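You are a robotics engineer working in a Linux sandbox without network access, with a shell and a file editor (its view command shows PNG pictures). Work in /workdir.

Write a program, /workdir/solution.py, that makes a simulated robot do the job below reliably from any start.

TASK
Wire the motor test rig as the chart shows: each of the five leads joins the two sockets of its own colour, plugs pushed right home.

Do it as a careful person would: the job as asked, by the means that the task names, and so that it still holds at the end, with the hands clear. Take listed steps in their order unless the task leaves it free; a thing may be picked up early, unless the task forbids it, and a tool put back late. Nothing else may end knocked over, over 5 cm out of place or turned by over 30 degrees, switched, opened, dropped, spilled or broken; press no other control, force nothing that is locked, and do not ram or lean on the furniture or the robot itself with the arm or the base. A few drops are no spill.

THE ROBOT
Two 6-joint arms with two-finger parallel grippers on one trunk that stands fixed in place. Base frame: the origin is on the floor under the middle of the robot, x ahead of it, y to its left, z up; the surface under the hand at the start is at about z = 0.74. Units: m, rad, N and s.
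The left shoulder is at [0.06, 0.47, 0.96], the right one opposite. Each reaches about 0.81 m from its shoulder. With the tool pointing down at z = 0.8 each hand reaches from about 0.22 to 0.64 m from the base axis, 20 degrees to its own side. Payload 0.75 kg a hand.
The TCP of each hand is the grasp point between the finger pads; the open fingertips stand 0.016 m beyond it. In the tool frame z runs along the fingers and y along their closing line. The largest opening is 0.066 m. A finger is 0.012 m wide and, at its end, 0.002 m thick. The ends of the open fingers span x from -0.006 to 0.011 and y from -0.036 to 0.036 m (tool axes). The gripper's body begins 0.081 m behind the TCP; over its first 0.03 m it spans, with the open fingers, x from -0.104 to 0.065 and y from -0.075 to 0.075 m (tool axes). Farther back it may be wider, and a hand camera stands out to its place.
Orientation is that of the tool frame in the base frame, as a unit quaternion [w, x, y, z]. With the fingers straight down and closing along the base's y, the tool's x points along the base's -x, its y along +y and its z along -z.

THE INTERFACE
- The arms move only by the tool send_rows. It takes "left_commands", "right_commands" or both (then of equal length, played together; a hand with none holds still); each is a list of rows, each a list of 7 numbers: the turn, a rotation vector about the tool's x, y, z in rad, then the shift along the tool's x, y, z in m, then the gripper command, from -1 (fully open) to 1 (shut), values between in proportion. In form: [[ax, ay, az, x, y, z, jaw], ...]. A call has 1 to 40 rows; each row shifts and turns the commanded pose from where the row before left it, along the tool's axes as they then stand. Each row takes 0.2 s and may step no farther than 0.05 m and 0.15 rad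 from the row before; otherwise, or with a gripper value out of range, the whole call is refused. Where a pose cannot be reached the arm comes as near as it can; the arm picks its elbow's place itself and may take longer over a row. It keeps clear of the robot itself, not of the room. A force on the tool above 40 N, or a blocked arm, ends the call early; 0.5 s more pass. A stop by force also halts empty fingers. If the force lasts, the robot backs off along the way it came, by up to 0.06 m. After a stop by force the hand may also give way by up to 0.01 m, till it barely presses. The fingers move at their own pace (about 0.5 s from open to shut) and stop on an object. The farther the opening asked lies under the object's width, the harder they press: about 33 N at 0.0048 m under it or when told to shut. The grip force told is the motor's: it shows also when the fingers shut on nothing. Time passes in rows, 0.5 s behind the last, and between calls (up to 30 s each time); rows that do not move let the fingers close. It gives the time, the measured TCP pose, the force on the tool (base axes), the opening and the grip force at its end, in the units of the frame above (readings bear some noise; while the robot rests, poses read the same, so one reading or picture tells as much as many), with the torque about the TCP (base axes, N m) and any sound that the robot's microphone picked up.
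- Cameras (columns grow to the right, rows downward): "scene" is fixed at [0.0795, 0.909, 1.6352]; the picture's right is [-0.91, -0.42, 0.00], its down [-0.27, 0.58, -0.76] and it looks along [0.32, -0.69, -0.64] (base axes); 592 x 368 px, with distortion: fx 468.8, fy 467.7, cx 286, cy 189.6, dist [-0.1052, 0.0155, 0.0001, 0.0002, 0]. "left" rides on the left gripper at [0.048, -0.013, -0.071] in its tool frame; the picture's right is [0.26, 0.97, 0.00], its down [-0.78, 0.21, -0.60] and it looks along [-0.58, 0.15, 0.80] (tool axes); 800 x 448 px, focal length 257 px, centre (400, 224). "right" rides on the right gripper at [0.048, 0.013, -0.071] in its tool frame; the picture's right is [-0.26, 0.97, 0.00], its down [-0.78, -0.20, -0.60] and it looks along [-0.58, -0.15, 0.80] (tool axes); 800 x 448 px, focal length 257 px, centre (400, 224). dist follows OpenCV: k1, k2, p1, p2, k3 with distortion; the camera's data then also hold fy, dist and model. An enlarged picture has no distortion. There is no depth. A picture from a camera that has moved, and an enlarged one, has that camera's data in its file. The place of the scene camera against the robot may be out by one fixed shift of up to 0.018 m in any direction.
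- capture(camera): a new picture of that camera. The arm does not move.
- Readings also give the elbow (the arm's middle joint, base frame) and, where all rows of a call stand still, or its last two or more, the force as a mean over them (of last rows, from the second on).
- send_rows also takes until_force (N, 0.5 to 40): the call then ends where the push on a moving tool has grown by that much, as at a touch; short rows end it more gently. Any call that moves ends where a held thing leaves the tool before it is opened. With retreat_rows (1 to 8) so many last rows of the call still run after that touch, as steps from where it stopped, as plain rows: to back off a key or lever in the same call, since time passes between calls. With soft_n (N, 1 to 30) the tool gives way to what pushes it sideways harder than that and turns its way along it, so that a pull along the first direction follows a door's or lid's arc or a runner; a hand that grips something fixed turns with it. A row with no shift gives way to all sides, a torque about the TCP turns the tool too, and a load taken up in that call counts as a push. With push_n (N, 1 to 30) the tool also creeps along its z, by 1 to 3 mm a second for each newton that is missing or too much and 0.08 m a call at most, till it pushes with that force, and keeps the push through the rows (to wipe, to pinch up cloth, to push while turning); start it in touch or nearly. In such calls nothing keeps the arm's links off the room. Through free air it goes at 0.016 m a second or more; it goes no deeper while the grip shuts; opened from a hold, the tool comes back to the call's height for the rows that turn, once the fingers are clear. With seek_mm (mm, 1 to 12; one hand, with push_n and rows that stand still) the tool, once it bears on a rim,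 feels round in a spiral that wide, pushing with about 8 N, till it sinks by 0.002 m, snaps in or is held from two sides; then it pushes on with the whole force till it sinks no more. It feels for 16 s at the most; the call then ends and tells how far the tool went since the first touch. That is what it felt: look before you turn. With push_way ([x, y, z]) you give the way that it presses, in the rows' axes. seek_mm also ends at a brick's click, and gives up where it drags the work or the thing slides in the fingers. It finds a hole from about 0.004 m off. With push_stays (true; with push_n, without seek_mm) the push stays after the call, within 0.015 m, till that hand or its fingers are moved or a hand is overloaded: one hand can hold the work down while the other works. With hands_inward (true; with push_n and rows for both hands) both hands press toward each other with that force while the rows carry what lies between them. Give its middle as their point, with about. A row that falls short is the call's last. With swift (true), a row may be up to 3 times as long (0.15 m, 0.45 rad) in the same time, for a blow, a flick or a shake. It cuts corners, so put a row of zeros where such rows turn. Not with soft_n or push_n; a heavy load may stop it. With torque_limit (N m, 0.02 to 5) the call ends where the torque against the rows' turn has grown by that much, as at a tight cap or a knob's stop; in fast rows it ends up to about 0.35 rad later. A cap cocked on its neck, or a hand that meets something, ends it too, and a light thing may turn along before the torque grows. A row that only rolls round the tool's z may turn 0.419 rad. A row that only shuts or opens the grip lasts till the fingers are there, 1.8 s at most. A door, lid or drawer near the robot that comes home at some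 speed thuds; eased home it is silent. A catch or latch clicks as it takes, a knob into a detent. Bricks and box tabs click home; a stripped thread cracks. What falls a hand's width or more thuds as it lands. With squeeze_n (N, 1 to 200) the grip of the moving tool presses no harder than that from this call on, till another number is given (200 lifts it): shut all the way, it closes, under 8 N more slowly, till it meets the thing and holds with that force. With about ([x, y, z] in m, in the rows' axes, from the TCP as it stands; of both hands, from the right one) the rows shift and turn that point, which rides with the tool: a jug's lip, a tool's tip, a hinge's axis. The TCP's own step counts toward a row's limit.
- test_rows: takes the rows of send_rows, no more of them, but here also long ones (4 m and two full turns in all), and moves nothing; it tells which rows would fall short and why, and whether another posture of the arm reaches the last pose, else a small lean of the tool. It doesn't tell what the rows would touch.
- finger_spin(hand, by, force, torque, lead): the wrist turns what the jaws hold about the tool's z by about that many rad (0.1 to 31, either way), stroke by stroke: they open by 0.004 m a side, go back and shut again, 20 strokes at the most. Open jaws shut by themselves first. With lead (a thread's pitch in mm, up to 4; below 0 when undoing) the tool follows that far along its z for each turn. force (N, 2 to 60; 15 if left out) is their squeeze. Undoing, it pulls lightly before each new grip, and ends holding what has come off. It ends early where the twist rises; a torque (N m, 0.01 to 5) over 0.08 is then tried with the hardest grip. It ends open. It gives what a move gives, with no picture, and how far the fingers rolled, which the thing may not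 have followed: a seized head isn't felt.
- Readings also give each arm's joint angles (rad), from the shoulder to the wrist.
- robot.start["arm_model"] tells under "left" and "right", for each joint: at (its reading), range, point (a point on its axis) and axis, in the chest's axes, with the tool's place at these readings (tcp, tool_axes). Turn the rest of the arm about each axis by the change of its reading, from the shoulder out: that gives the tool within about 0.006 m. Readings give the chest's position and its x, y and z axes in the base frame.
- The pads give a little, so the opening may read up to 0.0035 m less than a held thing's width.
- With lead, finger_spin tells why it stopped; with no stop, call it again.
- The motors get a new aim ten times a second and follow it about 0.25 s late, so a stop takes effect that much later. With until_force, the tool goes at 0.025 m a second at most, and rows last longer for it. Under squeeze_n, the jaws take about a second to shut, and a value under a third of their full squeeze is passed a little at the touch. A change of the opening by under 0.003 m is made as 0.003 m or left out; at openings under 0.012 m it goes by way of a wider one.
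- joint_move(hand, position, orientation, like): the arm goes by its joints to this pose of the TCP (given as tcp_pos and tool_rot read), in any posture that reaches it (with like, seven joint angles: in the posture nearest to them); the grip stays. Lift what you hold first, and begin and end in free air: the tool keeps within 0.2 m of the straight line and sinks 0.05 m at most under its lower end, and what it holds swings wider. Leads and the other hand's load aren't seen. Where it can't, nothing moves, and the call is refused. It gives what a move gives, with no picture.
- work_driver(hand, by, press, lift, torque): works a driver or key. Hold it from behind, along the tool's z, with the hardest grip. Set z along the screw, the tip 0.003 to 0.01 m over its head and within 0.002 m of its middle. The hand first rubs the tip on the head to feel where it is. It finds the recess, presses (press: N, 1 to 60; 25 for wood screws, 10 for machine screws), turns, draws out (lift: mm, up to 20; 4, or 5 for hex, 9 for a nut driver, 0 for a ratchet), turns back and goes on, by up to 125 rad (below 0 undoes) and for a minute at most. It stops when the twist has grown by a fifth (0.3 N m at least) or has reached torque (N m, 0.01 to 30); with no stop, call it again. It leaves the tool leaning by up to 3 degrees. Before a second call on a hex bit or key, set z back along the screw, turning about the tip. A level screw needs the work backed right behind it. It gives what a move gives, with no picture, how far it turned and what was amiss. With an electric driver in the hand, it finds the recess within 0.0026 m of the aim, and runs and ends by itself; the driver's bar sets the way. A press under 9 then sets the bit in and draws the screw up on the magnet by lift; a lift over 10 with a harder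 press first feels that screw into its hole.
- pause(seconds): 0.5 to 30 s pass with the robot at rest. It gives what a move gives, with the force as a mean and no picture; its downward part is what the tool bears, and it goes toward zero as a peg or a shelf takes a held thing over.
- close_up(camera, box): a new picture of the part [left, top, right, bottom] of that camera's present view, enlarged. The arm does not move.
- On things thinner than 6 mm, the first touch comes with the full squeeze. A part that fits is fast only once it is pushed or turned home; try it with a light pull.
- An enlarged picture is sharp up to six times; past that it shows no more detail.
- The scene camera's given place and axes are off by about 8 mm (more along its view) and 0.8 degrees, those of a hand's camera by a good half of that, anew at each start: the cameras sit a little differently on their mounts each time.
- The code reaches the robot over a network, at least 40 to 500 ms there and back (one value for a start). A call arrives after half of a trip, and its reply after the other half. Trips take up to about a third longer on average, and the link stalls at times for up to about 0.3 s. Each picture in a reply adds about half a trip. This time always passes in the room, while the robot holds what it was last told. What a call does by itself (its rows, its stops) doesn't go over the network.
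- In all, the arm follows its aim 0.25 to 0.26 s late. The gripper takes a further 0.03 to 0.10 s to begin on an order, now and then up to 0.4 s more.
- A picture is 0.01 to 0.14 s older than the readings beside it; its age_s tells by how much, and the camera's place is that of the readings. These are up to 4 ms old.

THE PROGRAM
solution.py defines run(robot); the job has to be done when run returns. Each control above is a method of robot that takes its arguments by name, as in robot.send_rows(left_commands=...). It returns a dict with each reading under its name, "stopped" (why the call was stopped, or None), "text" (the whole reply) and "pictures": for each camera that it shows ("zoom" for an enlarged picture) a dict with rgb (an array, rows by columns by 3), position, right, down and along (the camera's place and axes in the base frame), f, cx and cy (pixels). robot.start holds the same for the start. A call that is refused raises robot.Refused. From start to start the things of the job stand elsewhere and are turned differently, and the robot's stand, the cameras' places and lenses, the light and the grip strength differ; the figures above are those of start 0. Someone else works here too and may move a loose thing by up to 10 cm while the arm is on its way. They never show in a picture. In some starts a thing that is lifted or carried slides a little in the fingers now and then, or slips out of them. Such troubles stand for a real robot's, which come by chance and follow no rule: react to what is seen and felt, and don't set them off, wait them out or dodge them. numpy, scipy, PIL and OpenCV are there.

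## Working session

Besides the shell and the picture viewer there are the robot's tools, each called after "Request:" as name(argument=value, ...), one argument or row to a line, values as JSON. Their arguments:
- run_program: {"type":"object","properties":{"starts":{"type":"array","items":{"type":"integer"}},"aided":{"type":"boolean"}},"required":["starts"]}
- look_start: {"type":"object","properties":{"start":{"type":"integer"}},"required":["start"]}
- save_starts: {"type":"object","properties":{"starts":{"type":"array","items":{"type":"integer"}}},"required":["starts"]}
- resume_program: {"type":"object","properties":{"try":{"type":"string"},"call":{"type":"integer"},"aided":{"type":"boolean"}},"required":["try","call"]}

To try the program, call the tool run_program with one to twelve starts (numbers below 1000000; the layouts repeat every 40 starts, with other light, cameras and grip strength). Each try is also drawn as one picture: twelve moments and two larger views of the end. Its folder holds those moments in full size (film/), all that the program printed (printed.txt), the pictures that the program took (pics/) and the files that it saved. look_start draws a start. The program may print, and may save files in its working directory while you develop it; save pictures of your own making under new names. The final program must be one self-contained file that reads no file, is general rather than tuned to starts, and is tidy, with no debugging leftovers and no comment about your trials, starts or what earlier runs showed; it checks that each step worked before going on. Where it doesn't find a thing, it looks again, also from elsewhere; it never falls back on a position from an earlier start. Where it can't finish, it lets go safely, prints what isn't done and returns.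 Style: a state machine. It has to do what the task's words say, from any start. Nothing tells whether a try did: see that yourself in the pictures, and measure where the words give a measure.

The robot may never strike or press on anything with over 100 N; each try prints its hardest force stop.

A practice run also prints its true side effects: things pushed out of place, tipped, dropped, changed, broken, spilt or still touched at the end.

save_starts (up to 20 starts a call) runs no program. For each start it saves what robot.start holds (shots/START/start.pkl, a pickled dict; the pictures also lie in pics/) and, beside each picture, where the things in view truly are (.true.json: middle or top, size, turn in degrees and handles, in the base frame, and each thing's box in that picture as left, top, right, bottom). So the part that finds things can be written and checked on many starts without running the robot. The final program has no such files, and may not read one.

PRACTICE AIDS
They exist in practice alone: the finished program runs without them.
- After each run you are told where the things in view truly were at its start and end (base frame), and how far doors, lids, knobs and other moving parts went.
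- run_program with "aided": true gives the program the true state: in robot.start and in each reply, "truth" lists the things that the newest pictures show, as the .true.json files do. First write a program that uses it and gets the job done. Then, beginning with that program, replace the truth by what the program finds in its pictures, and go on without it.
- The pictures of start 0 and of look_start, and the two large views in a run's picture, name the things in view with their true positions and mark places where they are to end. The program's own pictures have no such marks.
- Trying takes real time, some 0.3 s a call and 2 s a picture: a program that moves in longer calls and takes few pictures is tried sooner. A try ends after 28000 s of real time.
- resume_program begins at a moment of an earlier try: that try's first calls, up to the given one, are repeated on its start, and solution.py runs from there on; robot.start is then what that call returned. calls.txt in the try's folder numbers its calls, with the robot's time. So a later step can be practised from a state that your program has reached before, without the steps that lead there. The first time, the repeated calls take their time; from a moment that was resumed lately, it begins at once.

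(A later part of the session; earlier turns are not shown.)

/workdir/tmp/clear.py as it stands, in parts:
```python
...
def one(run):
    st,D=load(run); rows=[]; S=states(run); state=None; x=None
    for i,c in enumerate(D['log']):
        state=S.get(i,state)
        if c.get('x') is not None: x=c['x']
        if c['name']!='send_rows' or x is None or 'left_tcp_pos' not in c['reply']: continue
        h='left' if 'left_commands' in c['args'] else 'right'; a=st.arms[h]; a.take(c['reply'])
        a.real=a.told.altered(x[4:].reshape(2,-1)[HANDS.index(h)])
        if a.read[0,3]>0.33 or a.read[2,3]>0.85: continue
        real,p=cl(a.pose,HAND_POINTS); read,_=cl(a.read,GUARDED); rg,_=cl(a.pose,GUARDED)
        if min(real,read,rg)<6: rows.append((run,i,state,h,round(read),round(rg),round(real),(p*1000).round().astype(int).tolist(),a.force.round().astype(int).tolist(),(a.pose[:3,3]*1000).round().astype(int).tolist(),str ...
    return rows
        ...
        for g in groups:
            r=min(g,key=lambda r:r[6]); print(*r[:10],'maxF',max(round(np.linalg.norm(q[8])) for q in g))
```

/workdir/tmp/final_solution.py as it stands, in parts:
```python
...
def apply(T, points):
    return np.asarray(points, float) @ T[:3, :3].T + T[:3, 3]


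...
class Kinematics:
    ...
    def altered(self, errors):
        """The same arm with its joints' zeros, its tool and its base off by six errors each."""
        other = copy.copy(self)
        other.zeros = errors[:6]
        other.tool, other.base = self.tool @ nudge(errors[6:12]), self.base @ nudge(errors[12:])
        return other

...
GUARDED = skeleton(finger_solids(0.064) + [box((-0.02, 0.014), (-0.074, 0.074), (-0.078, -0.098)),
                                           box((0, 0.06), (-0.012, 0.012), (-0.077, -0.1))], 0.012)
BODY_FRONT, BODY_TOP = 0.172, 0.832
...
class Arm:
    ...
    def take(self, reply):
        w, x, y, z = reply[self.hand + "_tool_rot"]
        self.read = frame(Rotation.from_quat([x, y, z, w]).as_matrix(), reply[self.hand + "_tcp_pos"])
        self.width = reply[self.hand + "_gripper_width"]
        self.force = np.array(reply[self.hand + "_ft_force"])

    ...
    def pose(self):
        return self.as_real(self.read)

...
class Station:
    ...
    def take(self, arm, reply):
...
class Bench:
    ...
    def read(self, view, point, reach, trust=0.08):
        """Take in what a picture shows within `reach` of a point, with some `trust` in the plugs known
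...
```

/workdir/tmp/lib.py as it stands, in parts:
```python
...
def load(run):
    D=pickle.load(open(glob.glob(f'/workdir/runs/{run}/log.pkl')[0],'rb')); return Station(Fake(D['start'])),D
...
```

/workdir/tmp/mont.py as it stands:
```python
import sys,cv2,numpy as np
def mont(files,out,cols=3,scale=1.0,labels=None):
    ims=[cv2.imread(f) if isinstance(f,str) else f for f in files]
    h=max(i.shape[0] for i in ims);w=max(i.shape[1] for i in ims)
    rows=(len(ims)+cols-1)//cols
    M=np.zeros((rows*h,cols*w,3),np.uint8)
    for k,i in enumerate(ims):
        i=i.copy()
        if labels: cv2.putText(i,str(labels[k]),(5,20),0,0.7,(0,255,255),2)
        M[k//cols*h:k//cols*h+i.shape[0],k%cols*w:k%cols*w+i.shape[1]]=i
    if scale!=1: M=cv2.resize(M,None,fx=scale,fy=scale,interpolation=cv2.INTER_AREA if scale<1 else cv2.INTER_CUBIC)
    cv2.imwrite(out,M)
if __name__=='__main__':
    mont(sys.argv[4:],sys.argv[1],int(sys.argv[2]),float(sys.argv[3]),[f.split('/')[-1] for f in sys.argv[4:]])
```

```bash
cd /workdir && sed -i 's/r=min(g,key=lambda r:r\[6\])/r=min(g,key=lambda r:r[5])/; s/if min(real,read,rg)<6/if min(read,rg)<14/; s/real,p=cl(a.pose,HAND_POINTS); read,_=cl(a.read,GUARDED); rg,_=cl(a.pose,GUARDED)/real,_=cl(a.pose,HAND_POINTS); read,_=cl(a.read,GUARDED); rg,p=cl(a.pose,GUARDED)/' tmp/clear.py && python3 tmp/clear.py '02[0-9]_start*' | sort -k6,6n > tmp/clear.txt; wc -l tmp/clear.txt; head -24 tmp/clear.txt; echo; grep 4027 tmp/clear.txt; python3 - <<'EOF'
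exec(open('/workdir/tmp/lib.py').read())
st,D=load('029_start4027'); a=st.arms['left']
for i in range(63,73):
    c=D['log'][i]
    if c['name']!='send_rows' or 'left_commands' not in c['args']: continue
    a.take(c['reply']); x=[k['x'] for k in D['log'][:i+1] if k.get('x') is not None][-1]; a.real=a.told.altered(x[4:22])
    def cl(T,P):
        x,_,z=apply(T,P).T; v=x-BODY_FRONT+4*np.maximum(z-BODY_TOP,0); return round(v.min()*1000), (apply(T,P)[v.argmin()]*1000).round()
    print(i,(a.pose[:3,3]*1000).round(),(a.read[:3,3]*1000).round(),'read',cl(a.read,GUARDED),'real',cl(a.pose,GUARDED),a.force.round())
EOF
grep -h "robot's body" runs/012_start4/printed.txt | cut -c1-250
```

```text
34 tmp/clear.txt
023_start147 371 TAKE left 10 -3 3 [9, -34, 15] [-5, 9, 4] [207, -89, 770] maxF 12
023_start90 493 FETCH right 28 2 -22 [14, 74, -78] [-2, -15, 17] [260, 166, 782] maxF 23
020_start44 202 TAKE left 9 5 2 [14, -74, -88] [-4, 14, 4] [253, -168, 758] maxF 16
029_start4027 883 TAKE left 22 6 11 [3, -74, -78] [-2, 4, 4] [233, 28, 762] maxF 18
021_start67 70 FETCH left 17 7 18 [-29, -59, -66] [-4, 8, 6] [220, 17, 757] maxF 13
023_start147 70 FETCH left 18 7 17 [-29, -59, -66] [-3, 7, 5] [220, 17, 758] maxF 20
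026_start107 68 FETCH left 17 7 14 [-1, -34, 15] [-5, 7, 4] [212, -1, 761] maxF 16
020_start67 70 FETCH left 17 8 19 [-29, -59, -66] [-1, 6, 5] [221, 16, 757] maxF 16
026_start30 511 TAKE left 5 8 -2 [31, -59, -56] [-2, 2, 4] [234, -23, 762] maxF 18
026_start44 449 TAKE right 7 8 26 [22, -59, -43] [-2, -7, 2] [225, -50, 762] maxF 17
029_start4027 69 FETCH left 17 8 23 [-29, -59, -66] [2, -2, 4] [214, 3, 759] maxF 12
021_start44 342 TAKE right 9 9 31 [22, -59, -43] [-3, -8, 3] [226, -47, 779] maxF 10
021_start67 1012 TAKE left 22 9 10 [14, 74, -78] [-6, 14, 3] [253, -10, 762] maxF 17
022_start107 67 FETCH left 15 9 24 [-26, -56, -56] [-2, 3, 2] [214, 6, 769] maxF 10
026_start107 604 LET_GO right 9 9 19 [-1, 34, 15] [0, -2, -5] [204, -69, 830] maxF 7
021_start44 274 TAKE right 17 10 -17 [14, -74, -78] [-6, -15, 8] [265, -40, 757] maxF 18
021_start66 1504 TAKE right 16 10 -13 [14, -74, -78] [0, 0, 3] [264, -46, 755] maxF 9
021_start67 928 TAKE right 12 10 -33 [60, 12, -100] [-11, -1, 24] [289, -361, 760] maxF 26
022_start106 610 TAKE right 13 10 -14 [60, -12, -88] [0, 0, 3] [259, 19, 755] maxF 7
022_start66 430 FETCH left 13 10 -15 [14, 74, -78] [-1, 2, 2] [264, 301, 756] maxF 5
020_start67 549 TAKE left 25 11 3 [31, -59, -56] [-2, 5, 3] [247, -82, 765] maxF 12
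021_start67 358 FETCH left 17 11 25 [-29, -59, -66] [-5, 12, 4] [228, -61, 760] maxF 14
021_start67 731 LET_GO right 9 11 20 [-1, 34, 15] [-1, -1, -6] [204, -367, 834] maxF 6
023_start147 623 FETCH right 11 11 21 [-1, 34, 15] [0, 2, 2] [205, -44, 792] maxF 12

029_start4027 883 TAKE left 22 6 11 [3, -74, -78] [-2, 4, 4] [233, 28, 762] maxF 18
029_start4027 69 FETCH left 17 8 23 [-29, -59, -66] [2, -2, 4] [214, 3, 759] maxF 12
029_start4027 533 TAKE left 31 11 1 [14, -74, -88] [-4, 8, 9] [266, -93, 757] maxF 13
029_start4027 334 FETCH right 13 19 20 [-26, -56, -56] [-1, -1, 4] [202, -74, 768] maxF 8
64 [220.   2. 813.] [225.  -4. 829.] read (23, array([195.,  17., 827.])) real (18, array([190.,  34., 831.])) [ 2. -1.  3.]
65 [216.   2. 793.] [222.  -5. 809.] read (19, array([191.,  25., 828.])) real (13, array([185.,  37., 823.])) [ 0. -1.  4.]
66 [215.   2. 780.] [221.  -5. 795.] read (18, array([190.,  29., 825.])) real (11, array([183.,  44., 830.])) [ 1. -3.  3.]
67 [215.   4. 771.] [221.  -4. 786.] read (17, array([189.,  34., 827.])) real (11, array([183.,  45., 822.])) [-0.  1.  3.]
68 [215.   3. 764.] [222.  -5. 779.] read (17, array([189.,  37., 830.])) real (9, array([181.,  48., 825.])) [ 1. -1.  4.]
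69 [214.   3. 759.] [221.  -4. 774.] read (17, array([189.,  37., 825.])) real (8, array([180.,  52., 830.])) [ 2. -2.  4.]
70 [214.   5. 757.] [221.  -3. 772.] read (17, array([189.,  39., 823.])) real (8, array([180.,  54., 829.])) [-4.  6.  9.]
71 [215.   4. 757.] [222.  -4. 772.] read (18, array([190.,  38., 823.])) real (9, array([181.,  53., 829.])) [-3.  6.  8.]
72 [356. 257. 800.] [363. 248. 811.] read (159, array([331., 278., 828.])) real (153, array([325., 292., 829.])) [ 8. -3. -4.]
left hand would fall short: row 20, 21, 22, 23, 24, 25, 26, 27, 28, 29, 30, 31 (row 20: the arm would meet the robot's body; short by 0.01 m and 0.0 rad; no clear posture reaches the last pose from here)
```

View /workdir/runs/028_start4027/film/03_156s.png

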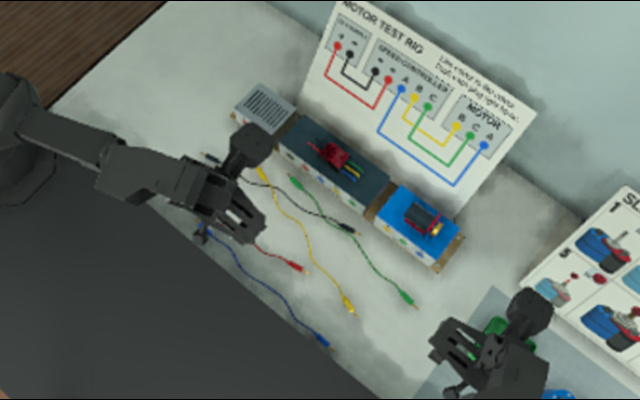

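```bash
cd /workdir && cat > solution.py <<'EOF'
import pickle
def run(robot):
    s=robot.start
    print(s['text'][:900])
    pickle.dump({k:v for k,v in s.items() if k!='pictures'},open('s.pkl','wb'))
    for c in ('scene','left','right'): robot.capture(camera=c)
EOF
```

```text
(no output)
```

Request:
resume_program(
  try="028_start4027",
  call=70,
)

```text
start 4027: the program ran to its end; ended at 193 s after 3 calls; force stops 0; side effects: none; picture: runs/030_start4027/film.png
truly, at the start (base frame, m): blue lead middle [0.209, -0.076, 0.742]; blue plug middle [0.219, 0.092, 0.745], turned -3.0 degrees; blue plug middle [0.198, -0.245, 0.745], turned -4.0 degrees; red lead middle [0.251, 0.056, 0.742]; red plug middle [0.224, 0.223, 0.745], turned -177.0 degrees; red plug middle [0.278, -0.111, 0.745], turned 11.0 degrees; green lead middle [0.391, -0.156, 0.742]; green plug middle [0.417, 0.011, 0.745], turned 173.0 degrees; green plug middle [0.366, -0.323, 0.745], turned -6.0 degrees; black lead middle [0.375, 0.022, 0.743]; black plug middle [0.344, 0.188, 0.745], turned -170.0 degrees; black plug middle [0.407, -0.144, 0.746], turned -79.0 degrees; yellow lead middle [0.335, -0.078, 0.743]; yellow plug middle [0.387, 0.082, 0.746], turned -101.0 degrees; yellow plug middle [0.283, -0.239, 0.745], turned -16.0 degrees; wiring chart middle [0.645, -0.086, 0.873], turned -90.0 degrees
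truly, at the end (base frame, m): blue lead middle [0.209, -0.076, 0.742]; blue plug middle [0.219, 0.092, 0.745], turned -3.0 degrees; blue plug middle [0.198, -0.245, 0.745], turned -4.0 degrees; red lead middle [0.251, 0.056, 0.742]; red plug middle [0.224, 0.223, 0.745], turned -177.0 degrees; red plug middle [0.278, -0.111, 0.745], turned 11.0 degrees; green lead middle [0.391, -0.156, 0.742]; green plug middle [0.417, 0.011, 0.745], turned 173.0 degrees; green plug middle [0.366, -0.323, 0.745], turned -6.0 degrees; black lead middle [0.375, 0.022, 0.743]; black plug middle [0.344, 0.188, 0.745], turned -170.0 degrees; black plug middle [0.407, -0.144, 0.746], turned -79.0 degrees; yellow lead middle [0.335, -0.078, 0.743]; yellow plug middle [0.387, 0.082, 0.746], turned -101.0 degrees; yellow plug middle [0.283, -0.239, 0.745], turned -16.0 degrees; scrap tray middle [0.4, -0.525, 0.751], turned -90.0 degrees
clock: 191.4
left_tcp_pos: [0.2388, 0.0366, 0.7794]
left_tool_rot: [0.21, 0.742, 0.553, -0.317]
left_ft_force: [-6.0, 13.1, 23.5]
left_ft_torque: [0.96, 0.87, -0.17]
left_gripper_width: 0.0183
left_gripper_force: 0.0
left_joint angles: [0.927, 0.593, 0.0, 1.986, 1.482, 0.632, -2.232]
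left_elbow: [0.1902, 0.2959, 1.1751]
right_tcp_pos: [0.2768, -0.4306, 1.0009]
right_tool_rot: [-0.005, -0.028, 0.999, -0.031]
right_ft_force: [2.5, 1.4, 1.1]
right_ft_torque: [-0.03, -0.08, -0.07]
right_gripper_width: 0.066
right_gripper_force: 0.1
right_joint angles: [0.232, -0.426, 0.0, 2.19, -0.059, 1.401, 0.185]
right_elbow: [-0.0079, -0.486, 1.2581]
left joints allow a turn about the tool's z of: [0.698, -4.014]
chest position: [0.0, 0.0001, 0.9599]
chest axes: [[1.0, 0.0, 0.0], [0.0, 1.0, 0.0], [0.0, 0.0, 1.0]]
```

Request:
resume_program(
  try="028_start4027",
  call=71,
)

```text
start 4027: the program ran to its end; ended at 194 s after 3 calls; force stops 1, the hardest at 40 N; side effects: none; picture: runs/031_start4027/film.png
truly, at the start (base frame, m): blue lead middle [0.209, -0.076, 0.742]; blue plug middle [0.219, 0.092, 0.745], turned -3.0 degrees; blue plug middle [0.198, -0.245, 0.745], turned -4.0 degrees; red lead middle [0.251, 0.056, 0.742]; red plug middle [0.224, 0.223, 0.745], turned -177.0 degrees; red plug middle [0.278, -0.111, 0.745], turned 11.0 degrees; green lead middle [0.391, -0.156, 0.742]; green plug middle [0.417, 0.011, 0.745], turned 173.0 degrees; green plug middle [0.366, -0.323, 0.745], turned -6.0 degrees; black lead middle [0.375, 0.022, 0.743]; black plug middle [0.344, 0.188, 0.745], turned -170.0 degrees; black plug middle [0.407, -0.144, 0.746], turned -79.0 degrees; yellow lead middle [0.335, -0.078, 0.743]; yellow plug middle [0.387, 0.082, 0.746], turned -101.0 degrees; yellow plug middle [0.283, -0.239, 0.745], turned -16.0 degrees; wiring chart middle [0.645, -0.086, 0.873], turned -90.0 degrees
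truly, at the end (base frame, m): blue lead middle [0.209, -0.076, 0.742]; blue plug middle [0.219, 0.092, 0.745], turned -3.0 degrees; blue plug middle [0.198, -0.245, 0.745], turned -4.0 degrees; red lead middle [0.251, 0.056, 0.742]; red plug middle [0.224, 0.223, 0.745], turned -177.0 degrees; red plug middle [0.278, -0.111, 0.745], turned 11.0 degrees; green lead middle [0.391, -0.156, 0.742]; green plug middle [0.417, 0.011, 0.745], turned 173.0 degrees; green plug middle [0.366, -0.323, 0.745], turned -6.0 degrees; black lead middle [0.375, 0.022, 0.743]; black plug middle [0.344, 0.188, 0.745], turned -170.0 degrees; black plug middle [0.407, -0.144, 0.746], turned -79.0 degrees; yellow lead middle [0.335, -0.078, 0.743]; yellow plug middle [0.387, 0.082, 0.746], turned -101.0 degrees; yellow plug middle [0.283, -0.239, 0.745], turned -16.0 degrees; scrap tray middle [0.4, -0.525, 0.751], turned -90.0 degrees
clock: 192.7
left_tcp_pos: [0.2387, 0.0347, 0.7825]
left_tool_rot: [0.216, 0.743, 0.546, -0.321]
left_ft_force: [-0.9, 3.8, 7.0]
left_ft_torque: [0.48, 0.34, -0.25]
left_gripper_width: 0.0183
left_gripper_force: 0.0
left_joint angles: [0.925, 0.59, 0.0, 1.986, 1.496, 0.641, -2.255]
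left_elbow: [0.1902, 0.2969, 1.1761]
right_tcp_pos: [0.2768, -0.4307, 1.0009]
right_tool_rot: [-0.005, -0.028, 0.999, -0.031]
right_ft_force: [-0.4, 0.3, 0.2]
right_ft_torque: [-0.04, -0.06, -0.05]
right_gripper_width: 0.066
right_gripper_force: 0.1
right_joint angles: [0.232, -0.426, 0.0, 2.19, -0.059, 1.401, 0.185]
right_elbow: [-0.0079, -0.486, 1.2581]
left joints allow a turn about the tool's z of: [0.698, -4.014]
chest position: [0.0, 0.0001, 0.9599]
chest axes: [[1.0, 0.0, 0.0], [0.0, 1.0, 0.0], [0.0, 0.0, 1.0]]
stops so far: 1, the hardest at 40 N
stopped in row 2 (left hand): the force on the tool pass
```

```bash
cd /workdir && python3 tmp/final.py && cp tmp/final_solution.py solution.py && md5sum solution.py tmp/solution_028.py && wc -l src/* tmp/src/* 2>/dev/null; ls; ls tmp | head -100; ls runs | tail -40
```

```text
1962 lines; longest 120
unused top {'run'}
unused methods {'__init__'}
unread attrs set()
a07171170f34025014ab44895e53928b  solution.py
a07171170f34025014ab44895e53928b  tmp/solution_028.py
  160 src/00_head.py
  145 src/10_view.py
   69 src/15_fingers.py
  182 src/20_rig.py
  201 src/30_plug.py
   90 src/35_cord.py
  153 src/40_arm.py
  188 src/50_station.py
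  176 src/60_plan.py
  111 src/70_bench.py
  511 src/80_job.py
    4 src/90_run.py
 1990 total
pics
runs
shots
solution.py
src
start0
tmp
a.png
a1.py
a2.py
a3.py
a4.py
arm.pkl
b.png
build.sh
c1.py
c10.py
c2.py
c3.py
c4.py
c5.py
c6.py
c7.py
c8.py
c9.py
clear.py
clear.txt
d1.py
d2.py
d3.py
d4.py
d5.py
dev.py
droop.npy
droop.py
e1.py
e2.py
e3.py
e4.py
e5.py
e6.py
e7.py
e8.py
ed.py
ev.py
explib.py
f1.py
f2.py
f3.py
final.py
final_before_wrap.py
final_solution.py
g1.py
g2.py
g3.py
g4.py
g5.py
g6.py
g7.py
g8.py
g9.py
gaps.npy
gaps.py
gaps2.py
h0.py
h1.py
h2.py
h3.py
held_new.npy
held_old.npy
k0.py
lib.py
m1.py
m2.py
m3.py
m4.py
m5.py
m6.py
mont.py
mt.py
mt2.py
mt3.py
mt4.py
mz.py
n1.py
n10.py
n11.py
n12.py
n13.py
n2.py
n3.py
n4.py
n5.py
n6.py
n7.py
n8.py
n9.py
names.py
o.png
o2.png
outs.npy
ov.py
p1.py
p2.py
p3.py
p4.py
poses.pkl
023_start93
024_start30
024_start31
024_start32
024_start33
024_start34
024_start35
024_start36
024_start37
024_start38
024_start39
026_start107
026_start18
026_start29
026_start30
026_start42
026_start44
026_start53
026_start56
026_start66
026_start70
027_start32
027_start36
027_start56
027_start70
028_start4000
028_start4003
028_start4006
028_start4009
028_start4012
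028_start4015
028_start4018
028_start4021
028_start4024
028_start4027
028_start4030
028_start4033
029_start4027
030_start4027
031_start4027
```

```bash
cd /workdir && cat src/00_head.py src/40_arm.py
```

```text
"""Wire the motor test rig: put both plugs of each lead into the sockets of its colour."""
import collections
import copy
import itertools

import cv2
import numpy as np
from scipy import ndimage
from scipy.spatial.transform import Rotation

HANDS = ("left", "right")
OTHER = {"left": "right", "right": "left"}
X, Y, Z = np.eye(3)
DEG = np.pi / 180
TABLE = 0.74


class Trouble(Exception):
    """A step didn't go as planned."""


# ---------------------------------------------------------------- geometry

def unit(v):
    v = np.asarray(v, float)
    return v / np.linalg.norm(v, axis=-1, keepdims=True)


def rot(vector):
    return cv2.Rodrigues(np.asarray(vector, float))[0]


def turn_of(R):
    return Rotation.from_matrix(R).as_rotvec()


def frame(R=np.eye(3), p=(0, 0, 0)):
    T = np.eye(4)
    T[:3, :3], T[:3, 3] = R, p
    return T


def inverse(T):
    return frame(T[:3, :3].T, -T[:3, :3].T @ T[:3, 3])


def apply(T, points):
    return np.asarray(points, float) @ T[:3, :3].T + T[:3, 3]


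def nudge(x):
    """The frame with rotation vector x[:3] and shift x[3:6]."""
    return frame(rot(x[:3]), x[3:6])


def shifted(T, shift):
    return frame(T[:3, :3], T[:3, 3] + shift)


def raised(T, height):
    return shifted(T, max(0.0, height - T[2, 3]) * Z)


def gap(A, B):
    """Distance and angle between two frames."""
    return np.linalg.norm(A[:3, 3] - B[:3, 3]), np.linalg.norm(turn_of(A[:3, :3].T @ B[:3, :3]))


def difference(A, B):
    """The turn and the shift from one frame to another, in the first one's axes."""
    D = inverse(A) @ B
    return np.r_[turn_of(D[:3, :3]), D[:3, 3]]


def blend(A, B, s):
    R = A[:3, :3] @ rot(s * turn_of(A[:3, :3].T @ B[:3, :3]))
    return frame(R, (1 - s) * A[:3, 3] + s * B[:3, 3])


def tool_axes(heading, tilt, roll=0.0):
    """Tool axes for a level plug that points along `heading`: the fingers lean forward
    by `tilt` and the hand is rolled about the plug by `roll`."""
    return rot(Z * heading) @ rot(X * roll) @ rot(-Y * tilt) @ np.diag([-1.0, 1.0, -1.0])


class Kinematics:
    """Six joints with a spherical wrist, taken from the robot's own arm model."""

    def __init__(self, model, chest):
        real = [0, 1, 3, 4, 5, 6]
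        points = np.array(model["point"])[real]
        axes = np.array(model["axis"])[real]
        tcp = np.array(model["tcp"])
        for j, angle in enumerate(np.array(model["at"])[real]):
            R = rot(-angle * unit(axes[j]))
            points[j + 1:] = (points[j + 1:] - points[j]) @ R.T + points[j]
            axes[j + 1:] = axes[j + 1:] @ R.T
            tcp = R @ (tcp - points[j]) + points[j]
        self.limits = np.array(model["range"])[real]
        self.signs = np.sign(axes.sum(axis=1))
        self.upper = (points[2] - points[1]) * [1, 0, 1]
        self.fore = points[4, 2] - points[2, 2]
        self.zeros, self.tool, self.base = np.zeros(6), frame(p=(tcp[2] - points[4, 2]) * Z), frame(p=points[1] + chest)

    def altered(self, errors):
        """The same arm with its joints' zeros, its tool and its base off by six errors each."""
        other = copy.copy(self)
        other.zeros = errors[:6]
        other.tool, other.base = self.tool @ nudge(errors[6:12]), self.base @ nudge(errors[12:])
        return other

    def chain(self, q):
        """The frames after each joint, and the tool's."""
        links = [(0 * Z, Z), (0 * Z, Y), (self.upper, Y), (0 * Z, Z), (self.fore * Z, Y), (0 * Z, Z)]
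        T, frames = self.base, []
        for (shift, axis), angle in zip(links, (q + self.zeros) * self.signs):
            T = T @ frame(rot(axis * angle), shift)
            frames.append(T)
        return frames + [T @ self.tool]

    def forward(self, q):
        return self.chain(q)[-1]

    def solve(self, T, nearest=False):
        """Joint angles with the elbow up and the wrist bent downward; out of reach None, or the nearest."""
        T = inverse(self.base) @ T @ inverse(self.tool)
        w = T[:3, 3]
        upper, reach = np.linalg.norm(self.upper), np.linalg.norm(w)
        bend = (reach ** 2 - upper ** 2 - self.fore ** 2) / (2 * upper * self.fore)
        if abs(bend) >= 0.98 and not nearest:
            return None
        bend, offset = np.arccos(np.clip(bend, -1, 0.98)), np.arctan2(self.upper[0], self.upper[2])
        waist = np.arctan2(w[1], w[0])
        lift = (np.arctan2(np.hypot(w[0], w[1]), w[2]) - offset
                - np.arctan2(self.fore * np.sin(bend), upper + self.fore * np.cos(bend)))
        M = (rot(Z * waist) @ rot(Y * (lift + bend + offset))).T @ T[:3, :3]
        wrist = [np.arctan2(M[1, 2], M[0, 2]), np.arccos(np.clip(M[2, 2], -1, 1)), np.arctan2(M[2, 1], -M[2, 0])]
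        return np.array([waist, lift, bend + offset] + wrist) * self.signs - self.zeros

    def axes(self, frames):
        return np.array([F[:3, k] * sign for F, k, sign in zip(frames, (2, 1, 1, 2, 1, 2), self.signs)])

    def levers(self, q, point):
        """How a point on the hand moves with each joint."""
        frames = self.chain(q)
        return np.cross(self.axes(frames), [point - F[:3, 3] for F in frames[:6]])

    def way(self, start, end, step):
        """Poses from one to another, without the first: the TCP goes straight while the wrist turns evenly."""
        a, b = self.solve(start, True), self.solve(end, True)
        n = int(np.ceil(max(gap(start, end)[0] / step, np.linalg.norm(b - a) / 0.14, 1)))
        poses = []
        for s in np.arange(1, n) / n:
            q, point = a + s * (b - a), start[:3, 3] + s * (end[:3, 3] - start[:3, 3])
            for _ in range(4):
                tcp = self.forward(q)[:3, 3]
                J = self.levers(q, tcp)[:3]
                q[:3] += np.linalg.solve(J @ J.T + 4e-4 * np.eye(3), J @ (point - tcp))
            poses.append(self.forward(q))
        return poses + [end]


# ---------------------------------------------------------------- the arms

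# The robot keeps this outline of the open hand clear of its body, whose front is a wall.
GUARDED = skeleton(finger_solids(0.064) + [box((-0.02, 0.014), (-0.074, 0.074), (-0.078, -0.098)),
                                           box((0, 0.06), (-0.012, 0.012), (-0.077, -0.1))], 0.012)
BODY_FRONT, BODY_TOP = 0.172, 0.832
STIFFNESS = np.array([85, 260, 250, 45, 80, 15])
MOST_LEAD = 0.115


class Arm:
    """One arm. It reads a little off, so it has two kinematics: `told` for readings and commands, and `real`."""

    def __init__(self, hand, start):
        self.hand, self.side = hand, 1 if hand == "left" else -1
        self.real = self.told = Kinematics(start["arm_model"][hand], np.array(start["chest position"]))
        self.take(start)
        self.command, self.lag, self.opening = self.read, np.zeros(6), WIDEST
        view = View(start["pictures"][hand])
        self.lens, self.caution = inverse(self.read) @ view.read, 0.006
        self.mount_share, self.camera = find_mount(view, self.lens, self.width)
        self.optics = view.f[0], view.centre + 0.5, np.array([view.width, view.height])

    def check_mount(self, picture):
        """Keep the camera's place on the hand that fits the open fingers best."""
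        share, camera = find_mount(View(picture), self.lens, self.width)
        if share > self.mount_share:
            self.mount_share, self.camera = share, camera

    def take(self, reply):
        w, x, y, z = reply[self.hand + "_tool_rot"]
        self.read = frame(Rotation.from_quat([x, y, z, w]).as_matrix(), reply[self.hand + "_tcp_pos"])
        self.width = reply[self.hand + "_gripper_width"]
        self.force = np.array(reply[self.hand + "_ft_force"])

    @property
    def pose(self):
        return self.as_real(self.read)

    @property
    def trailing(self):
        """How far the joints now lie behind their command, through friction and sag."""
        return self.told.solve(self.command, True) - self.told.solve(self.read, True)

    def as_real(self, read):
        return self.real.forward(self.told.solve(read, True))

    def as_read(self, pose):
        return self.told.forward(self.real.solve(pose, True))

    def leading(self, pose, force=0 * X, at=0 * X):
        """The command that brings the soft joints to a pose, bearing with `force` at the point `at`."""
        q = self.real.solve(pose, True)
        give = self.real.levers(q, at) @ force / STIFFNESS
        give *= min(1.0, MOST_LEAD / max(abs(self.lag + give).max(), 1e-6))
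        return self.told.forward(q + self.lag + give)

    def ease(self, pose):
        """How far the arm is from its limits at this pose, in rad or their like; below zero out of reach."""
        q = self.real.solve(pose)
        if q is None:
            return -1.0
        low, high = self.told.limits.T
        x, y, _ = apply(pose, -self.told.tool[:3, 3])
        ease = min((q - low).min(), (high - q).min(), q[2] - 0.4, q[4] - 0.15,
                   max(x - 0.15, y * self.side - 0.22) / 0.15)
        if pose[0, 3] < BODY_FRONT + 0.16:
            x, _, z = apply(self.as_read(pose), GUARDED).T
            clearance = (x - BODY_FRONT + 4 * np.maximum(z - BODY_TOP, 0)).min()
            ease = min(ease, 0.08 + 30 * (clearance - self.caution))
        return ease

    def window(self, target, size):
        """The part of the camera's picture that shows `size` metres round a target."""
        f, centre, whole = self.optics
        local = apply(inverse(self.pose @ self.camera), target)
        half = whole * np.clip(f * size / max(local[2], 0.01) / whole[1], 1 / 12, 1 / 2)
        middle = np.clip(centre + f * local[:2] / max(local[2], 0.01), half, whole - half)
        return [float(edge) for edge in (*(middle - half), *(middle + half))]

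    def view(self, picture):
        """A picture from this hand, with its camera where it really is and the fingers masked."""
        view = View(picture)
        view.joints = self.told.solve(view.read @ inverse(self.lens), True)
        tool = self.real.forward(view.joints)
        view.T = tool @ self.camera
        return view.without([apply(tool, solid) for solid in finger_solids(self.width)], 0.0007)

    def camera_slopes(self, q):
        """The camera's frame at these joint readings, and how each of the errors turns and shifts it."""
        *frames, tool = self.real.chain(q)
        camera = tool @ self.camera
        parts = [slopes(camera, self.real.axes(frames), [F[:3, 3] for F in frames], np.zeros((0, 3)))]
        parts += [slopes(camera, F[:3, :3].T, F[:3, 3], F[:3, :3].T) for F in (tool, self.real.base)]
        return camera, np.hstack(parts)


def slopes(T, axes, pivots, ways):
    """How the frame T turns and shifts, in its own axes, with turns about `axes` and shifts along `ways`."""
    turns = np.vstack([axes, np.zeros_like(ways)])
    shifts = np.vstack([np.cross(axes, T[:3, 3] - np.array(pivots)), ways])
    return np.hstack([turns @ T[:3, :3], shifts @ T[:3, :3]]).T


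class Calibration:
    """The rig's place and both arms' errors, fitted to all the views of the rig so far."""
    ARM_SPREAD = np.r_[20, 20, 20, 50, 30, 50, 4, 4, 4, 1.2, 0.8, 1.2, 7, 12, 1, 2.5, 2.5, 4] / 1000
    SPREAD = np.r_[0.05, 0.1, 0.1, 0.001, ARM_SPREAD, ARM_SPREAD]
    NOISE = np.diag([0.002] * 3 + [0.0006] * 3) ** 2

    def __init__(self, arms, rig):
        self.arms, self.sights = arms, []
        self.prior = np.r_[0, rig[:2, 3], TABLE + SOCKET_HEIGHT, np.zeros(36)]
        self.x, self.covariance = self.prior, np.diag(self.SPREAD ** 2)

    @property
    def rig(self):
        return frame(rot(Z * self.x[0]), self.x[1:4])

    def predict(self, arm, q):
        """The camera's frame in the rig's, and its slopes."""
        camera, by_arm = arm.camera_slopes(q)
        J, k = np.zeros((6, 40)), 4 + 18 * HANDS.index(arm.hand)
        J[:, :4], J[:, k:k + 18] = -slopes(camera, [Z], [self.x[1:4]], np.eye(3)), by_arm
        return inverse(self.rig) @ camera, J

    def doubt(self, arm, q):
        """Covariance of the camera's frame against the rig."""
        J = self.predict(arm, q)[1]
        return J @ self.covariance @ J.T + self.NOISE

    def add(self, arm, q, camera, covariance):
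        """Take in one more view, unless it goes against the others."""
        seen = inverse(self.rig) @ camera
        miss = difference(self.predict(arm, q)[0], seen)
        if miss @ np.linalg.solve(self.doubt(arm, q) + covariance, miss) > 40:
            return False
        self.sights.append((arm, q, seen, np.linalg.inv(covariance + self.NOISE)))
        for _ in range(3):
            H, g = np.diag(self.SPREAD ** -2), (self.prior - self.x) / self.SPREAD ** 2
            for arm, q, seen, weight in self.sights:
                predicted, J = self.predict(arm, q)
                miss = difference(predicted, seen)
                if seen is not self.sights[-1][2] or _:
                    weight = weight / (1 + miss @ weight @ miss / 20)
                H, g = H + J.T @ weight @ J, g + J.T @ weight @ miss
            self.covariance = np.linalg.inv(H)
            self.x = self.x + self.covariance @ g
            for hand, errors in zip(HANDS, self.x[4:].reshape(2, 18)):
                self.arms[hand].real = self.arms[hand].told.altered(errors)
        return True
```

```bash
cd /workdir && cat src/60_plan.py src/70_bench.py
```

```text
# ---------------------------------------------------------------- choosing how to take a plug

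NARROW = 0.018
HEEL = np.array([0.009, 0, 0.015])
BACKS = (0.019, 0.023, 0.016, 0.027)
HOVER = 0.05
RUN_UP = 0.06
FREE_FRONT = BODY_FRONT + 0.085
TILTS = np.array([22, 27, 17, 32, 12]) * DEG
ROLLS = np.array([0, 8, -8, 16, -16, 24, -24, 32, -32]) * DEG
NEVER = 1e3
HAND_POINTS = skeleton(finger_solids(NARROW) + PALM, 0.016)
HAND_MARGINS = 0.001 + 0.06 * np.linalg.norm(HAND_POINTS - PAD, axis=1)


def rolled(roll):
    return frame(rot(X * roll))


def grip_on(tilt, roll, back=BACKS[0]):
    """The tool's frame in a lying plug's: the fingertips reach down to the bench, `back` behind the shoulder."""
    R = tool_axes(0, tilt)
    depth = (PLUG_RADIUS - (PLUG_RADIUS + 0.002) * abs(np.sin(roll))) / np.cos(roll)
    return rolled(roll) @ frame(R, np.array([-back, 0, -depth]) - R @ HEEL)


def pinch_on(point, heading, tilt):
    """The tool's frame with the fingertips down on the bench, at either side of a point of a cord."""
    R = tool_axes(heading, tilt)
    return frame(R, point - CORD_RADIUS * Z - R @ HEEL)


class Planner:
    """Rates the ways to hold a plug by the arm's reach and by the hand's room beside the rig."""

    def __init__(self, station):
        self.station = station

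    def above(self, pose, height):
        """A pose raised by a height; near the rig it also draws away from the panels."""
        near = pose[0, 3] > self.station.rig[0, 3] - 0.05
        return shifted(pose, [-0.5 * near * max(0, height - 0.012), 0, height])

    def room(self, tool, socket=None):
        """How much more room the hand has than it needs, against the rig and the plugs in it."""
        solids = np.array(RIG_SOLIDS + [seated_solid(k) for k in self.station.seated if k != socket])
        points = apply(inverse(self.station.rig) @ tool, HAND_POINTS)
        near = points[:, 0] > -0.07
        outside = np.maximum(solids.min(1) * [1, 1, 0] - Z - points[near, None], points[near, None] - solids.max(1))
        distance = np.linalg.norm(np.maximum(outside, 0), axis=2) + np.minimum(outside.max(2), 0)
        above = (points[:, 2] + SOCKET_HEIGHT - HAND_MARGINS)[HAND_POINTS[:, 2] < -0.02]
        return min(np.min(distance.min(1) - HAND_MARGINS[near], initial=0.02), above.min())

    def strain(self, arm, tool, before, socket=None):
        """The cost of a pose that the hand comes to from `before`."""
        ease = min(arm.ease(tool), arm.ease(before))
        room = self.room(tool, socket) if ease > 0.08 else -1
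        if room < -0.006:
            return NEVER
        return 8 * max(0, 0.4 - ease) + 150 * max(0, 0.003 - room) + 2000 * max(0, -room)

    def best_roll(self, rate, weight):
        best = (NEVER, 0.0)
        for roll in ROLLS:
            if weight * roll ** 2 < best[0]:
                best = min(best, (weight * roll ** 2 + rate(roll), roll))
        return best

    def pick(self, arm, plug, tilt):
        """The cost and the roll for taking a lying plug. Where the wrist would have to turn it the long way
        round, the cord would wind about the fingers."""
        reach = np.arctan2(*(plug - arm.real.base)[1::-1, 3])
        winds = abs(reach + (heading_of(plug) - reach + np.pi) % (2 * np.pi) - np.pi) > 170 * DEG

        def rate(roll):
            tool = plug @ grip_on(tilt, roll)
            return 8 * winds + self.strain(arm, tool, self.above(tool, HOVER))
        return self.best_roll(rate, 15)

    def seat(self, arm, k, held):
        """The cost and the roll for putting a plug, held at `held` in the tool's frame, into socket `k`."""
        def rate(roll):
            tool = self.station.socket(k) @ rolled(roll) @ inverse(held)
            return self.strain(arm, tool, shifted(tool, [-RUN_UP, 0, 0.045]), k)
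        return self.best_roll(rate, 4)

    def seat_costs(self, k):
        return np.array([[self.seat(arm, k, inverse(grip_on(tilt, 0)))[0] + 20 * (tilt - TILTS[0]) ** 2
                          for tilt in TILTS] for arm in self.station.arms.values()])

    def pick_costs(self, plug):
        return np.array([[self.pick(arm, plug, tilt)[0] for tilt in TILTS] for arm in self.station.arms.values()])

    def hold(self, costs):
        """The cheapest of a table of costs: (cost, arm, tilt)."""
        hand, tilt = np.unravel_index(costs.argmin(), costs.shape)
        return costs.min(), self.station.arms[HANDS[hand]], TILTS[tilt]

    def trapped(self, points, k=None):
        """Whether the fingers, or a plug for socket `k`, would catch on a finished lead at these points."""
        local = apply(inverse(self.station.rig), points)
        finished = itertools.filterfalse(self.station.open_sockets, COLOURS)
        return sum((traps(colour, local, k) for colour in finished), 0 * local[..., 0]) > 0

    def awkward(self, points, k):
        """What it costs later if the plug for socket `k` lies at these points."""
        x, y, _ = apply(inverse(self.station.rig), points).T
        beyond = [x + 0.09, np.maximum(FREE_FRONT - points[..., 0], 0.05 - BENCH_DEPTH - x), abs(y + 0.015) - 0.33]
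        return 100 * np.maximum(beyond, 0).sum(0) + 4 * self.trapped(points, k)

    def hauls(self, point, ends, views):
        """The places to which a point of a cord may be drawn, and their costs. `ends` are the lead's plugs,
        as (middle, length of cord up to it, socket)."""
        station, (x, y, _) = self.station, self.station.rig[:3, 3]
        goals = box(x - np.arange(0.06, BENCH_DEPTH, 0.03), y + np.arange(-0.37, 0.35, 0.03), point[2:])
        corners = np.where([True, False, False], goals, point)
        ways = np.vstack([np.linspace(point + 0 * goals, corners, 6), np.linspace(corners, goals, 8)])
        costs = 4 * np.linalg.norm(goals - point, axis=1) + 35 * np.maximum(x - BENCH_DEPTH + 0.11 - goals[:, 0], 0)
        costs += 3 * self.trapped(point) + 3 * self.trapped(ways).any(0)
        for middle, length, k in ends:
            if k in station.seated:
                taut = np.linalg.norm(ways - middle, axis=2).max(0) - max(length - 0.06, np.linalg.norm(point - middle))
                costs += NEVER * (taut > 0.005)
            else:
                places = trailed(middle, ways, length)
                costs += self.awkward(places, k) + 4 * clutter(views, SOCKETS[k][0], places, 0.025)
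                costs += 8 * np.maximum(unit(goals - places + 1e-6)[:, 0] - 0.6, 0) * (places != middle).any(1)
        return goals, costs

    def fetch(self, cord, costs, ends, snags, views):
        """How to draw a lead to a better place by its cord, whose points have these costs: (arm, pinch, goal).
        `ends` are its plugs, as (middle, length of cord from it to each point, socket). The ends have to be
        drawn past the points numbered in `snags`."""
        choices, best = [], (NEVER / 2, None)
        for i in np.nonzero(costs < NEVER)[0]:
            goals, hauls = self.hauls(cord[i], [(middle, lengths[i], k) for middle, lengths, k in ends], views)
            for j in snags:
                length = (CORD_LENGTHS if j < i else CORD_LENGTHS[::-1])[i]
                hauls += 70 / len(snags) * np.maximum(length + 0.05 - np.linalg.norm(goals - cord[j], axis=1), 0)
            choices.append((costs[i] + hauls.min(), i, goals, costs[i] + hauls))
        for least, i, goals, totals in sorted(choices, key=lambda choice: choice[0]):
            along = np.arctan2(*(cord[i + 1] - cord[i - 1])[1::-1])
            for askew, tilt, back, arm in itertools.product(
                    (0, 25, -25, 50, -50), (15, 28, 40), (0, 180), self.station.arms.values()):
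                cost = 0.0008 * (askew ** 2 + (tilt - 15) ** 2)
                if least + cost < best[0]:
                    pinch = pinch_on(cord[i], along + (askew + back) * DEG, tilt * DEG)
                    cost += self.strain(arm, pinch, self.above(pinch, HOVER))
                for j in np.argsort(totals):
                    if totals[j] + cost >= best[0]:
                        break
                    goal = shifted(pinch, goals[j] - cord[i])
                    if arm.ease(goal) > 0.15 and self.room(goal) > 0.003:
                        best = (totals[j] + cost, (arm, pinch, goal))
        trace("  fetch cost", round(best[0], 1), "least", round(min([c[0] for c in choices] + [NEVER]), 1), len(choices))
        return best[1]

    def resting_place(self, arm, k, others):
        """Where this arm can lay down its plug so that it can be taken on to socket `k`: the plug's frame."""
        seat_costs, best = self.seat_costs(k), (NEVER, None)
        mates = [self.station.socket(m)[:3, 3] for m in self.station.seated if SOCKETS[m][0] == SOCKETS[k][0]]
        for back, y, heading in itertools.product((0.1, 0.14, 0.18), np.arange(-0.36, 0.33, 0.04), (-45, 0, 45)):
            plug = self.station.rig @ plug_frame([-back, y, PLUG_RADIUS - SOCKET_HEIGHT], heading * DEG)
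            tool, middle = plug @ grip_on(TILTS[0], 0), middle_of(plug)
            cost = 5 * np.linalg.norm(tool[:3, 3] - arm.pose[:3, 3]) + 0.5 * gap(tool, arm.pose)[1]
            cost += sum(100 * max(0, 0.06 - np.linalg.norm(middle_of(other) - middle)) for other in others)
            cost += sum(100 * max(0, np.linalg.norm(mate - 0.04 * X - middle) - CORD + 0.08) for mate in mates)
            cost += self.awkward(middle, k)
            if cost + seat_costs.min() < best[0]:
                cost += self.strain(arm, tool, self.above(tool, HOVER))
            if cost + seat_costs.min() < best[0]:
                cost += (self.pick_costs(plug) + seat_costs).min()
                best = min(best, (cost, plug), key=lambda choice: choice[0])
        return best[1]


# ---------------------------------------------------------------- what lies on the bench

LOOK_DISTANCE, LOOK_SIZE = 0.22, 0.085
LANDMARKS = np.array([[0.016, 0, 0], [-0.015, 0.009, 0], [-0.015, -0.009, 0], [-0.045, 0, 0]])
FOOTPRINT = box(np.arange(-0.002, 0.0111, 0.001),
                (-0.012, -0.0105, -0.009, -0.0075, 0.0075, 0.009, 0.0105, 0.012), [-0.003])
PLUG_TOP = box(np.arange(-0.029, 0, 0.001), (-0.003, -0.0015, 0, 0.0015, 0.003), [0.002])


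class Lying:
    """A plug on the bench. `crowding` tells, for each of BACKS, how much lies where the fingers would go;
    it is `buried` if another lead lies over it."""

    def __init__(self, colour, plug, merit=1.0, view=None):
        self.colour, self.frame, self.merit = colour, plug, merit
        self.middle, self.fresh = middle_of(plug), True
        self.crowding, self.buried = np.zeros(len(BACKS)), False
        if view:
            self.crowding = covered([view], colour, apply(plug, FOOTPRINT - np.outer(BACKS, X)[:, None])).mean(1)
            self.buried = covered([view], colour, apply(plug, PLUG_TOP)).mean() > 0.06


class Bench:
    """The loose plugs, as last seen, and which lead lies over which."""

    def __init__(self, station):
        self.station, self.plugs, self.layers = station, [], None

    def loose(self, colour):
        return [plug for plug in self.plugs if plug.colour == colour]

    def missing(self, colour):
        return len(self.loose(colour)) < len(self.station.open_sockets(colour))

    def near(self, old, reach):
        """The freshly seen plug that is the same as an old one, or None."""
        plugs = [plug for plug in self.loose(old.colour)
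                 if plug.fresh and np.linalg.norm(plug.middle - old.middle) < reach]
        return plugs[0] if plugs else None

    def forget(self, plug):
        self.plugs = [other for other in self.plugs if other is not plug]

    def over(self, colour):
        return [upper for lower, upper in self.layers if lower == colour]

    def disturb(self):
        self.layers = None
        for plug in self.plugs:
            plug.fresh = False

    def read(self, view, point, reach, trust=0.08):
        """Take in what a picture shows within `reach` of a point, with some `trust` in the plugs known
        to lie there. Gives it with the rig masked."""
        station = self.station
        view = view.without([apply(station.rig, solid) for solid in RIG_SOLIDS] + station.seated_solids(), 0.0)
        area = (point[0] - reach, point[0] + reach, point[1] - reach, point[1] + reach)
        shown = [plug for plug in self.plugs if view.shows(apply(plug.frame, LANDMARKS)).mean() > 0.5
                 and abs(plug.middle - point).max() < reach - 0.02]
        self.plugs = [plug for plug in self.plugs
                      if plug not in shown or not view.shows(apply(plug.frame, LANDMARKS)).all()]
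        for colour in filter(station.open_sockets, COLOURS):
            known = [fit_lying(view, colour, self.flat(plug.frame)) for plug in shown if plug.colour == colour]
            found = lying_plugs(view, colour, station.table + PLUG_RADIUS, area)
            for plug, merit in distinct(found + [(plug, merit + trust) for plug, merit in known]):
                trace("  saw", colour, mm(middle_of(plug)[:2]), round(heading_of(plug) / DEG), round(merit, 2), level=1)
                if merit > 0.68:
                    self.note(Lying(colour, plug, merit, view))
        return view

    def flat(self, plug):
        """This plug's frame, level on the bench."""
        return plug_frame([*plug[:2, 3], self.station.table + PLUG_RADIUS], heading_of(plug))

    def note(self, new):
        same = [plug for plug in self.loose(new.colour) if np.linalg.norm(plug.middle - new.middle) < 0.02]
        if all(not plug.fresh or plug.merit < new.merit + 0.1 for plug in same):
            self.plugs = [plug for plug in self.plugs if plug not in same] + [new]
        ranked = sorted(self.loose(new.colour), key=lambda plug: -plug.merit - 0.15 * plug.fresh)
        self.plugs = [plug for plug in self.plugs if plug not in ranked[len(self.station.open_sockets(new.colour)):]]

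    def look_at(self, point, turn=0.0, scale=1.0):
        point = point + max(0.0, BODY_FRONT + 0.035 - point[0]) * X
        arm = self.station.view_from_above(point, LOOK_DISTANCE * scale, turn)
        return self.read(self.station.look(arm, point, LOOK_SIZE * scale), point, 0.17 * scale)

    def overlook(self):
        """See how the leads cross in the middle, where the supply leads and the motor leads meet."""
        view = self.look_at(apply(self.station.rig, [-0.12, 0.02, -SOCKET_HEIGHT]), scale=1.6)
        self.layers = {(lower, upper) for lower, upper, _ in crossings(view, self.station.table)}
        trace("layers", *sorted(upper[:3] + "/" + lower[:3] for lower, upper in self.layers))

    def cord(self, colour, plug, views):
        """Look along a plug's cord. Gives its points, how well each is seen, and the pictures."""
        views, point = list(views), apply(plug, -0.1 * X)
        for _ in range(4):
            views.append(self.look_at(np.r_[point[:2], self.station.table]))
            cord, seen = follow_cord(views, colour, plug, self.station.table)
            hidden = ndimage.minimum_filter1d(~np.any([view.shows(cord) for view in views], axis=0), 5)[12:-12]
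            if not hidden.any():
                break
            point = cord[16 + hidden.argmax()]
        return cord, seen, views

    def spots(self):
        """Points from which the whole bench in front of the rig is seen, in an order that is short to go."""
        rows = self.station.rig[0, 3] - np.array([0.04, 0.14, 0.24])
        return [np.array([x, y, self.station.table]) for n, y in enumerate((-0.36, -0.18, 0, 0.18, 0.36))
                for x in rows[::(-1) ** n]]
```

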